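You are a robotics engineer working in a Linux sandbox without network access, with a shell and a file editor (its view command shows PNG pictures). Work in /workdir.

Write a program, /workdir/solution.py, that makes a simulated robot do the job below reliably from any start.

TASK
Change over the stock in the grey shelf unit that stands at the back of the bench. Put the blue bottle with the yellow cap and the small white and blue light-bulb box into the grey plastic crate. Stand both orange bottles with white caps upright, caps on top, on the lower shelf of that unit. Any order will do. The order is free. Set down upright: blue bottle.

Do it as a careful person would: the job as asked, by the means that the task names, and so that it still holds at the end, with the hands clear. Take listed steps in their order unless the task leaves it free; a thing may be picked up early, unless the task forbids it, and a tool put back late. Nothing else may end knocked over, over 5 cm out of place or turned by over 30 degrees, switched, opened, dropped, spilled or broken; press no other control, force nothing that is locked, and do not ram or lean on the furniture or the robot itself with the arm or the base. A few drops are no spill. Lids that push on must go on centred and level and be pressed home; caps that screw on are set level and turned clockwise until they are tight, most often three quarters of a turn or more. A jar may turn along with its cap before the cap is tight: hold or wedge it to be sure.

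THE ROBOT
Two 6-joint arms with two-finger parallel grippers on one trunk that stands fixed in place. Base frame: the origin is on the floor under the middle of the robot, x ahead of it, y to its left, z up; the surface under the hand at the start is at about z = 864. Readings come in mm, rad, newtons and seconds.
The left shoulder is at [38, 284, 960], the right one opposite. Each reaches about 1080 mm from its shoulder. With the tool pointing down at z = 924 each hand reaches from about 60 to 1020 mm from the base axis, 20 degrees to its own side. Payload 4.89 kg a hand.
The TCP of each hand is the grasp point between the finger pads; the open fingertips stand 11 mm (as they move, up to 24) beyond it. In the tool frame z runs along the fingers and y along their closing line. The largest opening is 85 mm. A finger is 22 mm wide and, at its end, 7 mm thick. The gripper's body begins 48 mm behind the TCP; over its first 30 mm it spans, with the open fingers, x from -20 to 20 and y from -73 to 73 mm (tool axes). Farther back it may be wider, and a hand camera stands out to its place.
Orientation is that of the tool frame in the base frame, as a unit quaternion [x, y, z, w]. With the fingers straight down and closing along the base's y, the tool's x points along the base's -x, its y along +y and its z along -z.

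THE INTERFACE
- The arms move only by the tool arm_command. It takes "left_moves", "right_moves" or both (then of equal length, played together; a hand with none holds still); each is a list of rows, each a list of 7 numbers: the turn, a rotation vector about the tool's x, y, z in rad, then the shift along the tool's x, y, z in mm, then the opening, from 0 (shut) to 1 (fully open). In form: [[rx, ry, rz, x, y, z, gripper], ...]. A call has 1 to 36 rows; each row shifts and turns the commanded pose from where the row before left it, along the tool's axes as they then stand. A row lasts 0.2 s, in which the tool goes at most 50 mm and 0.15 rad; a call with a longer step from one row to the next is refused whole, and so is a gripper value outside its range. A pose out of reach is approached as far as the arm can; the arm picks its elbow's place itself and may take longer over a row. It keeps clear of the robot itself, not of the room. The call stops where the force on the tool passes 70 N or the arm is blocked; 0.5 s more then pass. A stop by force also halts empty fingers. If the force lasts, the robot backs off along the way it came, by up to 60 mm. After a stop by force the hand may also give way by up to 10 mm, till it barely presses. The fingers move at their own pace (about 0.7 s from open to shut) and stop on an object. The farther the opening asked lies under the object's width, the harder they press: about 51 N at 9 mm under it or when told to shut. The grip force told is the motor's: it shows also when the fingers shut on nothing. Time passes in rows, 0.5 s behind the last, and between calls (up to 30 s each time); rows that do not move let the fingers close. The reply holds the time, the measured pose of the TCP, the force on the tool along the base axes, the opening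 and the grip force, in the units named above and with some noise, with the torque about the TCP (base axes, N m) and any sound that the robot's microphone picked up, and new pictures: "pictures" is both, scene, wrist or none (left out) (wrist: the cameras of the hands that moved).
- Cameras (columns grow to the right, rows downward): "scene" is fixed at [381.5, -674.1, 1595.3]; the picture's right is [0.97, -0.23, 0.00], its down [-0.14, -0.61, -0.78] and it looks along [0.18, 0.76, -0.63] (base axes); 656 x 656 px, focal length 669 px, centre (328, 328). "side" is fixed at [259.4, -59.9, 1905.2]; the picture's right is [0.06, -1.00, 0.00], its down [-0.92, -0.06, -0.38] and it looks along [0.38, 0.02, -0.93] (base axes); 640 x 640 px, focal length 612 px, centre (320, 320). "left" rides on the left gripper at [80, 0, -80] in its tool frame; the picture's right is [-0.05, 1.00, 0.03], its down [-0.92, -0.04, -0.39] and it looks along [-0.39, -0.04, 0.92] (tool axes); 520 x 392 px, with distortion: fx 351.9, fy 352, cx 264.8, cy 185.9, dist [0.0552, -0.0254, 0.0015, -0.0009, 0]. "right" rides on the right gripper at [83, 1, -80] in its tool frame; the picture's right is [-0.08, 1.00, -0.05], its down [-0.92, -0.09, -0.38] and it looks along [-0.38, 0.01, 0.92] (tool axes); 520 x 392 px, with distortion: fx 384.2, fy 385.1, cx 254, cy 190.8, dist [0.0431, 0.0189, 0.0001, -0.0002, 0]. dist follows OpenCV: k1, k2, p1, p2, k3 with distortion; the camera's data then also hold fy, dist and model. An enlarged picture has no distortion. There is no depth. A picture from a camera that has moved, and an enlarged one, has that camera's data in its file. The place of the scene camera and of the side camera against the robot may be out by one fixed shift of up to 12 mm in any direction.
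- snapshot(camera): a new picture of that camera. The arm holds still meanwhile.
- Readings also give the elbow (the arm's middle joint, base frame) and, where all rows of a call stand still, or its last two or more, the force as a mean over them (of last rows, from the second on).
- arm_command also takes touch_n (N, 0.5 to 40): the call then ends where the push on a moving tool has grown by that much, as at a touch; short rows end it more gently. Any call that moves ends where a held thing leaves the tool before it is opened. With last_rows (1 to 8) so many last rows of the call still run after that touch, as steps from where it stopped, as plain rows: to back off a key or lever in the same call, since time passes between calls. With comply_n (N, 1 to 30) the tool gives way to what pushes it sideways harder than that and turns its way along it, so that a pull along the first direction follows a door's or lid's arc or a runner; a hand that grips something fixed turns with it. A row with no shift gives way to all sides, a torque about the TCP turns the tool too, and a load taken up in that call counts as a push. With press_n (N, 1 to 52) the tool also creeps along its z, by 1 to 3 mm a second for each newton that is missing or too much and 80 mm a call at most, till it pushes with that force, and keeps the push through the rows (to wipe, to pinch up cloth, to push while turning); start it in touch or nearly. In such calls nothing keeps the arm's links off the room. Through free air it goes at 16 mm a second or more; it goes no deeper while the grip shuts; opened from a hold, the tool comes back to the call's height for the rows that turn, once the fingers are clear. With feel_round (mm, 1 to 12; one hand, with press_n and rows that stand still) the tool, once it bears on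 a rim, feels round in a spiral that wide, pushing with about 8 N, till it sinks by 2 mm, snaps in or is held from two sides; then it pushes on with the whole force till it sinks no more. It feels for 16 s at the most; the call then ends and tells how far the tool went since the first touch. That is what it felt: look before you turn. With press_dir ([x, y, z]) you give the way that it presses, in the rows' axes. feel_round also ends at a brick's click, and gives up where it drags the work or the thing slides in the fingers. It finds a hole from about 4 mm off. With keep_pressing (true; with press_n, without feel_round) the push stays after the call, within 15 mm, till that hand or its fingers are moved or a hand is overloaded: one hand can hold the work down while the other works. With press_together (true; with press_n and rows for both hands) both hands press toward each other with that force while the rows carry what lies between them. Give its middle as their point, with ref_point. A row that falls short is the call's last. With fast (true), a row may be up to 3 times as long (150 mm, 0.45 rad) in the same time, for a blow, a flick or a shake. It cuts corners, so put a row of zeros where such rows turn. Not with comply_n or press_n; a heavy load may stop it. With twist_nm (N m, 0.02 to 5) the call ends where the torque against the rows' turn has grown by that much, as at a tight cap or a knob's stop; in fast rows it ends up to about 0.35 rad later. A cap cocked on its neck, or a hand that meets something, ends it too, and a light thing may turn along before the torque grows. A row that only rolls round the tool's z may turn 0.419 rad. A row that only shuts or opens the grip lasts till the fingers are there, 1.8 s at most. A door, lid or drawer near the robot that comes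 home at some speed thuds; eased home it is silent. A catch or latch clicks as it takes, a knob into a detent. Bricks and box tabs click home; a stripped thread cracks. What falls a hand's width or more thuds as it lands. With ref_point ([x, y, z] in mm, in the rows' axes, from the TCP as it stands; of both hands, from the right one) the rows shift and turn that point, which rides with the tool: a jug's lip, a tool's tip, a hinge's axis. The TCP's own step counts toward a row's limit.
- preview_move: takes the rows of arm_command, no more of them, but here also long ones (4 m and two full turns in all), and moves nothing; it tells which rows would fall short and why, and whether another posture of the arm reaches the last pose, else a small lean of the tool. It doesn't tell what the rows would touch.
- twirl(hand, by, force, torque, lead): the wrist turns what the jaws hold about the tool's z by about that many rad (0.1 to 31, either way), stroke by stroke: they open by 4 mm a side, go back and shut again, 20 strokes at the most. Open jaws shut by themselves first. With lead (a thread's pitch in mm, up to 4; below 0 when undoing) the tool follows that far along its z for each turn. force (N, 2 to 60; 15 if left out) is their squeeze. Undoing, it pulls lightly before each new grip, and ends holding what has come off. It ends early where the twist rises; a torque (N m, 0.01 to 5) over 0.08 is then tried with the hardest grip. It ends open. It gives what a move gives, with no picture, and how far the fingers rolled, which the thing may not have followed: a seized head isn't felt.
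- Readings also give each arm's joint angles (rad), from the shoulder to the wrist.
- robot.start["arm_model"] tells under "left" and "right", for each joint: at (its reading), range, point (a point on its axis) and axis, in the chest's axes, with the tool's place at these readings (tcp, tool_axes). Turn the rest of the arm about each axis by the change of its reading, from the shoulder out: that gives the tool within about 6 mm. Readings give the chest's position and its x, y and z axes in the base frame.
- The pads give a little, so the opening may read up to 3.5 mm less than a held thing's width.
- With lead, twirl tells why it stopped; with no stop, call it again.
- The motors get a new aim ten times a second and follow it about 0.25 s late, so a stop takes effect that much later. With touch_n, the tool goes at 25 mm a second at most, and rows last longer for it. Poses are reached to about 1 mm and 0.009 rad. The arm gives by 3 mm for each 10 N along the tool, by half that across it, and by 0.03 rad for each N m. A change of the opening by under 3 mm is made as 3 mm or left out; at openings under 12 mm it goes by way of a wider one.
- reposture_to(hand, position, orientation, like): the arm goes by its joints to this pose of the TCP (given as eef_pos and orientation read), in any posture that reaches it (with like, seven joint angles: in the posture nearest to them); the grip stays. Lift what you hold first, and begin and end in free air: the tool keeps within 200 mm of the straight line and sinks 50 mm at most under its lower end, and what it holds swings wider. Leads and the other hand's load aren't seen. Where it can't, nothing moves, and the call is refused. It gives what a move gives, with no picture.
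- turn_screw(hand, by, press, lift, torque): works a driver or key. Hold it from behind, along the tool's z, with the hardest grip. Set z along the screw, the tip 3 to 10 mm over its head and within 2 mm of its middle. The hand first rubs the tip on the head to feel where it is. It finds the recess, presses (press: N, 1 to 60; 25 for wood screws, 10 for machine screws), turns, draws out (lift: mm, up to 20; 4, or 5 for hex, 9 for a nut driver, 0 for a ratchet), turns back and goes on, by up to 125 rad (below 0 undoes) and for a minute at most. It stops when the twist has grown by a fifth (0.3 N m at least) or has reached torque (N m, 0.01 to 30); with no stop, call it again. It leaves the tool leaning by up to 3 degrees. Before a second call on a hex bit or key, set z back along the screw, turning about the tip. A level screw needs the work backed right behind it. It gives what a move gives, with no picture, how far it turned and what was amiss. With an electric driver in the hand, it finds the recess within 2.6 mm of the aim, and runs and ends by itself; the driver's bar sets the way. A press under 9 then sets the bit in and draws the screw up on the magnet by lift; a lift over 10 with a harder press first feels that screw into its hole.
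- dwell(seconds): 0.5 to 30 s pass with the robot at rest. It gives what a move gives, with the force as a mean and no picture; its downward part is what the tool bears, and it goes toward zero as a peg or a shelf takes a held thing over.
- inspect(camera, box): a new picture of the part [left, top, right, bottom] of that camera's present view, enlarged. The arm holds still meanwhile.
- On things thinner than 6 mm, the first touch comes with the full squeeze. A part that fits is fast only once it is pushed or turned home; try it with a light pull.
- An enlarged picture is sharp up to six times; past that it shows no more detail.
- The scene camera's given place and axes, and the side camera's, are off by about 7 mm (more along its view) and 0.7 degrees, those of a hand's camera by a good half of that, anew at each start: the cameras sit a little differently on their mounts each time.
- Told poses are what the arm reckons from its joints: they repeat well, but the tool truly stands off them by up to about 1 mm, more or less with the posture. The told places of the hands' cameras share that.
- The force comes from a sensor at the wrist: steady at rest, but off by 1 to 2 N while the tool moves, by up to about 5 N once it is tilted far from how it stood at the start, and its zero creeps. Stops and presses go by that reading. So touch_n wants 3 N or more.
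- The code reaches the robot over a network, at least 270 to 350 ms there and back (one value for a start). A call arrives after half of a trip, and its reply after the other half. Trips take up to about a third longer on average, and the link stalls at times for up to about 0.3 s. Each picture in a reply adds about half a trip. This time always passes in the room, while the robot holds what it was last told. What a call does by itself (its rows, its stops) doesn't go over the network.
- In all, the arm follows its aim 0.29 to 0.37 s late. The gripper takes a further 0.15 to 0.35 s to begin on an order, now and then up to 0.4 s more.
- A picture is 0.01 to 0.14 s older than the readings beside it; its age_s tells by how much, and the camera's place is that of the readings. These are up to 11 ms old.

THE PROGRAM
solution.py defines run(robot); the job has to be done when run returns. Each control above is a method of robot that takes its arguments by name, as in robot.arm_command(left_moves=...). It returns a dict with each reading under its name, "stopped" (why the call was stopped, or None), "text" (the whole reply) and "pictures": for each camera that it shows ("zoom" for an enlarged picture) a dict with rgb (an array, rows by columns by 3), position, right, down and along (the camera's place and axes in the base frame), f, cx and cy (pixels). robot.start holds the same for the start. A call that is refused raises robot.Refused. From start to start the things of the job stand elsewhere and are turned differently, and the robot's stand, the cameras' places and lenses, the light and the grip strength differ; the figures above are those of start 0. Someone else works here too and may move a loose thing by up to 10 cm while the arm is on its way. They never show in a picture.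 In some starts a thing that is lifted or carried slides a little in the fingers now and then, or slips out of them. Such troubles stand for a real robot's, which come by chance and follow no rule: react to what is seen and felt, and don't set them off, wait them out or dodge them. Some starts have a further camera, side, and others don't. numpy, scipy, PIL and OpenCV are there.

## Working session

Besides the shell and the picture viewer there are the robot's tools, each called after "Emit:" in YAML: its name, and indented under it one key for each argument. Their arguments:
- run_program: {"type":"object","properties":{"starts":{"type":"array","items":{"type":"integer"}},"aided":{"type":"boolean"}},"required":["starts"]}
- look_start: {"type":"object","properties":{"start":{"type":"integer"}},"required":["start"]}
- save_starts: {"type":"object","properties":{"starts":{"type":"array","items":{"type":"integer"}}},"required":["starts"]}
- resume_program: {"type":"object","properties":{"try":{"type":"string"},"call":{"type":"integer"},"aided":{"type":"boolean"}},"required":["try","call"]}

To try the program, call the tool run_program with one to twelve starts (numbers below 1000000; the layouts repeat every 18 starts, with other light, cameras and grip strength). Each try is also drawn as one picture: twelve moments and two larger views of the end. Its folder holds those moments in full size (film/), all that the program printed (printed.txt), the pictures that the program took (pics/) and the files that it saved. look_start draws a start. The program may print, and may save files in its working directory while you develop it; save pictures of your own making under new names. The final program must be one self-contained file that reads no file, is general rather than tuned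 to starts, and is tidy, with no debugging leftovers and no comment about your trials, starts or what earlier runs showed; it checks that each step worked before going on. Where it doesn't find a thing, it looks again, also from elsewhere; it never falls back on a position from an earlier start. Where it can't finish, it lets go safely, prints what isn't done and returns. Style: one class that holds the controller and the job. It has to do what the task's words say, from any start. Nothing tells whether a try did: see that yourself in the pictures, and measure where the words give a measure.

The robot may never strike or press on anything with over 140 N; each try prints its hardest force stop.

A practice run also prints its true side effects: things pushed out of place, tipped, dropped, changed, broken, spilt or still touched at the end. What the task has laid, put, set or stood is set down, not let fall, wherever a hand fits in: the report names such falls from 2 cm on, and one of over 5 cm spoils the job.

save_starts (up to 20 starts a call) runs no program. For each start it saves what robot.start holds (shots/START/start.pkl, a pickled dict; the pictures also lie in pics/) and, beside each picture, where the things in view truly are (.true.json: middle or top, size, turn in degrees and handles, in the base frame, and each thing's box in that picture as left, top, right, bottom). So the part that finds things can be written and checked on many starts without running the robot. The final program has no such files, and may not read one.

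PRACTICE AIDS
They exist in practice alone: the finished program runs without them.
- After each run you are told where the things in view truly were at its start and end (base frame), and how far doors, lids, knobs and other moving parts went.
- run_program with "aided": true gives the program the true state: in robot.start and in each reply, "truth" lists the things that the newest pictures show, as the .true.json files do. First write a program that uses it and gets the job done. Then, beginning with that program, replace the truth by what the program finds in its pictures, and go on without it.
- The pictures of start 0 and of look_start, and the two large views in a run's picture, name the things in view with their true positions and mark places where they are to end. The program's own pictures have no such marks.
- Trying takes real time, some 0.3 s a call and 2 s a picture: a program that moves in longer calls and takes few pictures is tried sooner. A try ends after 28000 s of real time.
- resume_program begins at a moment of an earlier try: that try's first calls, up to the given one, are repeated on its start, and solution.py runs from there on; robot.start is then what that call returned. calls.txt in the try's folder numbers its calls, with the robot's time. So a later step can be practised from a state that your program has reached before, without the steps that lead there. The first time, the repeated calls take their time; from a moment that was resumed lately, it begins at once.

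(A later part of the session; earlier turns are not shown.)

View /workdir/pics/slips_late.png

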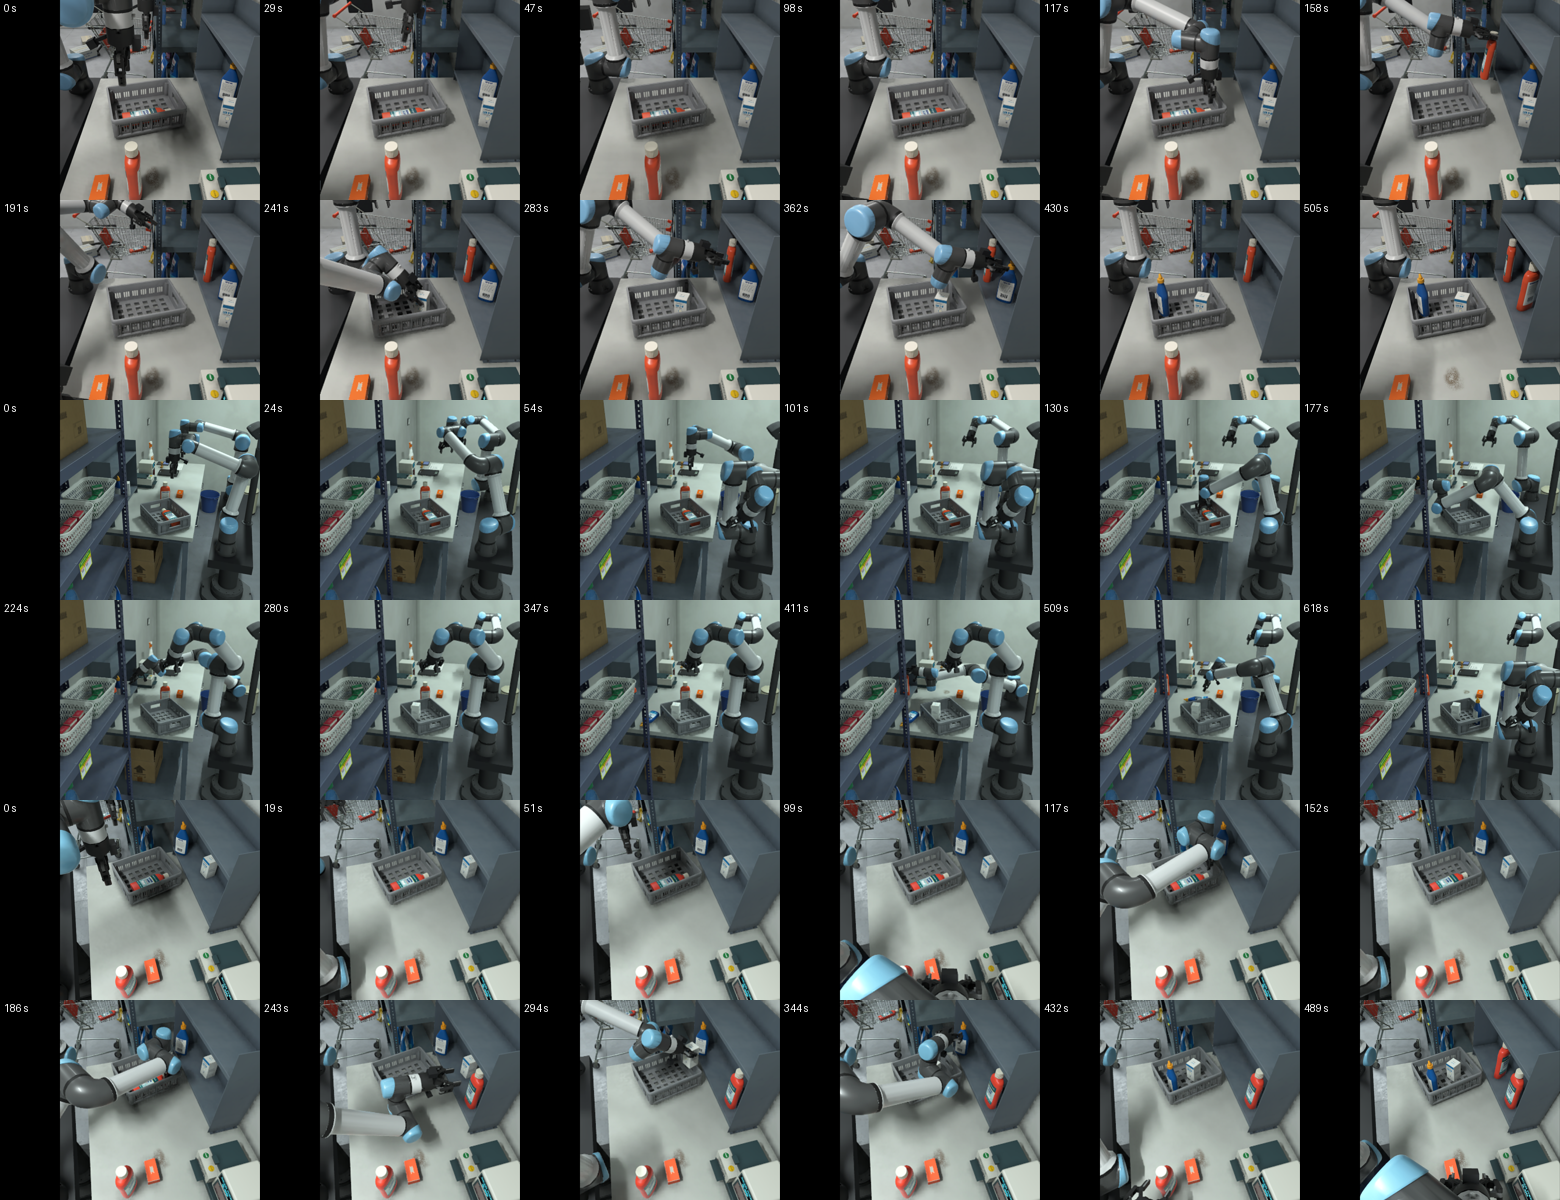

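Emit:
run_program:
  starts: [947,948,954]
  aided: true

```text
start 947: the program ran to its end; ended at 438 s after 254 calls; force stops 0; side effects: none; picture: runs/062_start947/film.png
truly, at the start (base frame, mm): bathroom cleaner bottle middle [673.0, 277.0, 903.0], turned 56.0 degrees; lower display shelf top [966.0, 211.0, 938.0], turned -83.0 degrees; boxed bulb middle [958.0, 109.0, 995.0], turned 46.0 degrees; tote top [644.0, 234.0, 880.0], turned 146.0 degrees; toilet gel bottle middle [948.0, 408.0, 1032.0], turned 177.0 degrees; bathroom cleaner bottle middle [540.0, -227.0, 981.0], turned -21.0 degrees; bathroom cleaner cap middle [540.0, -227.0, 1082.0], turned -21.0 degrees; bathroom cleaner cap middle [589.0, 334.0, 903.0], turned 56.0 degrees; grey tote middle [644.0, 234.0, 923.0], turned 146.0 degrees
truly, at the end (base frame, mm): bathroom cleaner bottle middle [927.0, 328.0, 1051.0], turned -87.0 degrees; lower display shelf top [966.0, 211.0, 938.0], turned -83.0 degrees; boxed bulb middle [706.0, 192.0, 937.0]; tote top [644.0, 234.0, 880.0], turned 146.0 degrees; toilet gel bottle middle [522.0, 232.0, 974.0], turned -166.0 degrees; bathroom cleaner bottle middle [990.0, -26.0, 1051.0], turned -26.0 degrees; battery box middle [562.0, -456.0, 888.0], turned -83.0 degrees; hand soap box middle [640.0, 917.0, 1353.0], turned -84.0 degrees
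truly, parts that move: print key slides from 0 (shut) to 2 (open) mm: -0 at the start, -0 to -0 on the way, -0 at the end; clear key slides from 0 (shut) to 2 (open) mm: -0 at the start, -0 to -0 on the way, -0 at the end; labeller roll lid turns from 0 (shut) to 105 (open) degrees: -0 at the start, -0 to -0 on the way, -0 at the end; left bench drawer slides from 0 (shut) to 330 (open) mm: 0 at the start, 0 to 0 on the way, 0 at the end
The stock is changed over.

start 948: the program ran to its end; ended at 426 s after 253 calls; force stops 0; side effects: none; picture: runs/062_start948/film.png
truly, at the start (base frame, mm): bathroom cleaner bottle middle [451.0, 716.0, 899.0], turned -73.0 degrees; lower display shelf top [643.0, 992.0, 934.0], turned -43.0 degrees; boxed bulb middle [765.0, 866.0, 992.0], turned 180.0 degrees; tote top [436.0, 766.0, 876.0], turned 17.0 degrees; toilet gel bottle middle [705.0, 1017.0, 1028.0], turned -57.0 degrees; bathroom cleaner bottle middle [603.0, 402.0, 977.0], turned -40.0 degrees; bathroom cleaner cap middle [603.0, 402.0, 1079.0], turned -40.0 degrees; grey tote middle [436.0, 766.0, 919.0], turned 17.0 degrees; bathroom cleaner cap middle [548.0, 746.0, 899.0], turned -73.0 degrees; battery box middle [711.0, 434.0, 884.0], turned -43.0 degrees
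truly, at the end (base frame, mm): bathroom cleaner bottle middle [513.0, 1085.0, 1047.0], turned -57.0 degrees; lower display shelf top [643.0, 992.0, 934.0], turned -43.0 degrees; boxed bulb middle [506.0, 788.0, 934.0]; tote top [436.0, 766.0, 876.0], turned 17.0 degrees; toilet gel bottle middle [330.0, 768.0, 970.0], turned -102.0 degrees; bathroom cleaner bottle middle [802.0, 841.0, 1047.0], turned 19.0 degrees; toilet gel cap middle [330.0, 768.0, 1071.0], turned -102.0 degrees; bathroom cleaner cap middle [513.0, 1085.0, 1149.0], turned -48.0 degrees
truly, parts that move: print key slides from 0 (shut) to 2 (open) mm: -0 at the start, -0 to -0 on the way, -0 at the end; left bench drawer slides from 0 (shut) to 330 (open) mm: 0 at the start, 0 to 0 on the way, 0 at the end; labeller roll lid turns from 0 (shut) to 105 (open) degrees: -0 at the start, -0 to -0 on the way, -0 at the end; clear key slides from 0 (shut) to 2 (open) mm: -0 at the start, -0 to -0 on the way, -0 at the end
The stock is changed over.

start 954: the program ran to its end; ended at 436 s after 255 calls; force stops 0; side effects: none; picture: runs/062_start954/film.png
truly, at the start (base frame, mm): bathroom cleaner bottle middle [502.0, 36.0, 899.0], turned -74.0 degrees; lower display shelf top [864.0, 125.0, 934.0], turned -87.0 degrees; boxed bulb middle [843.0, -43.0, 992.0], turned -17.0 degrees; tote top [487.0, 86.0, 876.0], turned 16.0 degrees; toilet gel bottle middle [886.0, 128.0, 1028.0], turned 151.0 degrees; bathroom cleaner bottle middle [479.0, -321.0, 977.0], turned -89.0 degrees; bathroom cleaner cap middle [479.0, -321.0, 1079.0], turned -89.0 degrees; grey tote middle [487.0, 86.0, 919.0], turned 16.0 degrees; bathroom cleaner cap middle [599.0, 64.0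, 899.0], turned -74.0 degrees; battery box middle [362.0, -328.0, 884.0], turned -87.0 degrees; print key middle [718.0, -332.0, 966.0], slid to -0.0 (shut 0.0, open 2.0); toilet gel cap middle [886.0, 128.0, 1129.0], turned 151.0 degrees; clear key middle [721.0, -387.0, 966.0], slid to -0.0 (shut 0.0, open 2.0)
truly, at the end (base frame, mm): bathroom cleaner bottle middle [826.0, 324.0, 1047.0], turned -98.0 degrees; lower display shelf top [864.0, 125.0, 934.0], turned -87.0 degrees; boxed bulb middle [569.0, 73.0, 934.0]; tote top [487.0, 86.0, 876.0], turned 16.0 degrees; toilet gel bottle middle [382.0, 91.0, 970.0], turned 121.0 degrees; bathroom cleaner bottle middle [862.0, 61.0, 1047.0], turned -150.0 degrees; kitchen scale middle [595.0, -688.0, 873.0], turned -86.0 degrees
truly, parts that move: print key slides from 0 (shut) to 2 (open) mm: -0 at the start, -0 to -0 on the way, -0 at the end; clear key slides from 0 (shut) to 2 (open) mm: -0 at the start, -0 to -0 on the way, -0 at the end; kitchen scale tare button slides from 0 (shut) to 2 (open) mm: -0 at the start, -0 to -0 on the way, -0 at the end; labeller roll lid turns from 0 (shut) to 105 (open) degrees: -0 at the start, -0 to -0 on the way, -0 at the end
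The stock is changed over.
```

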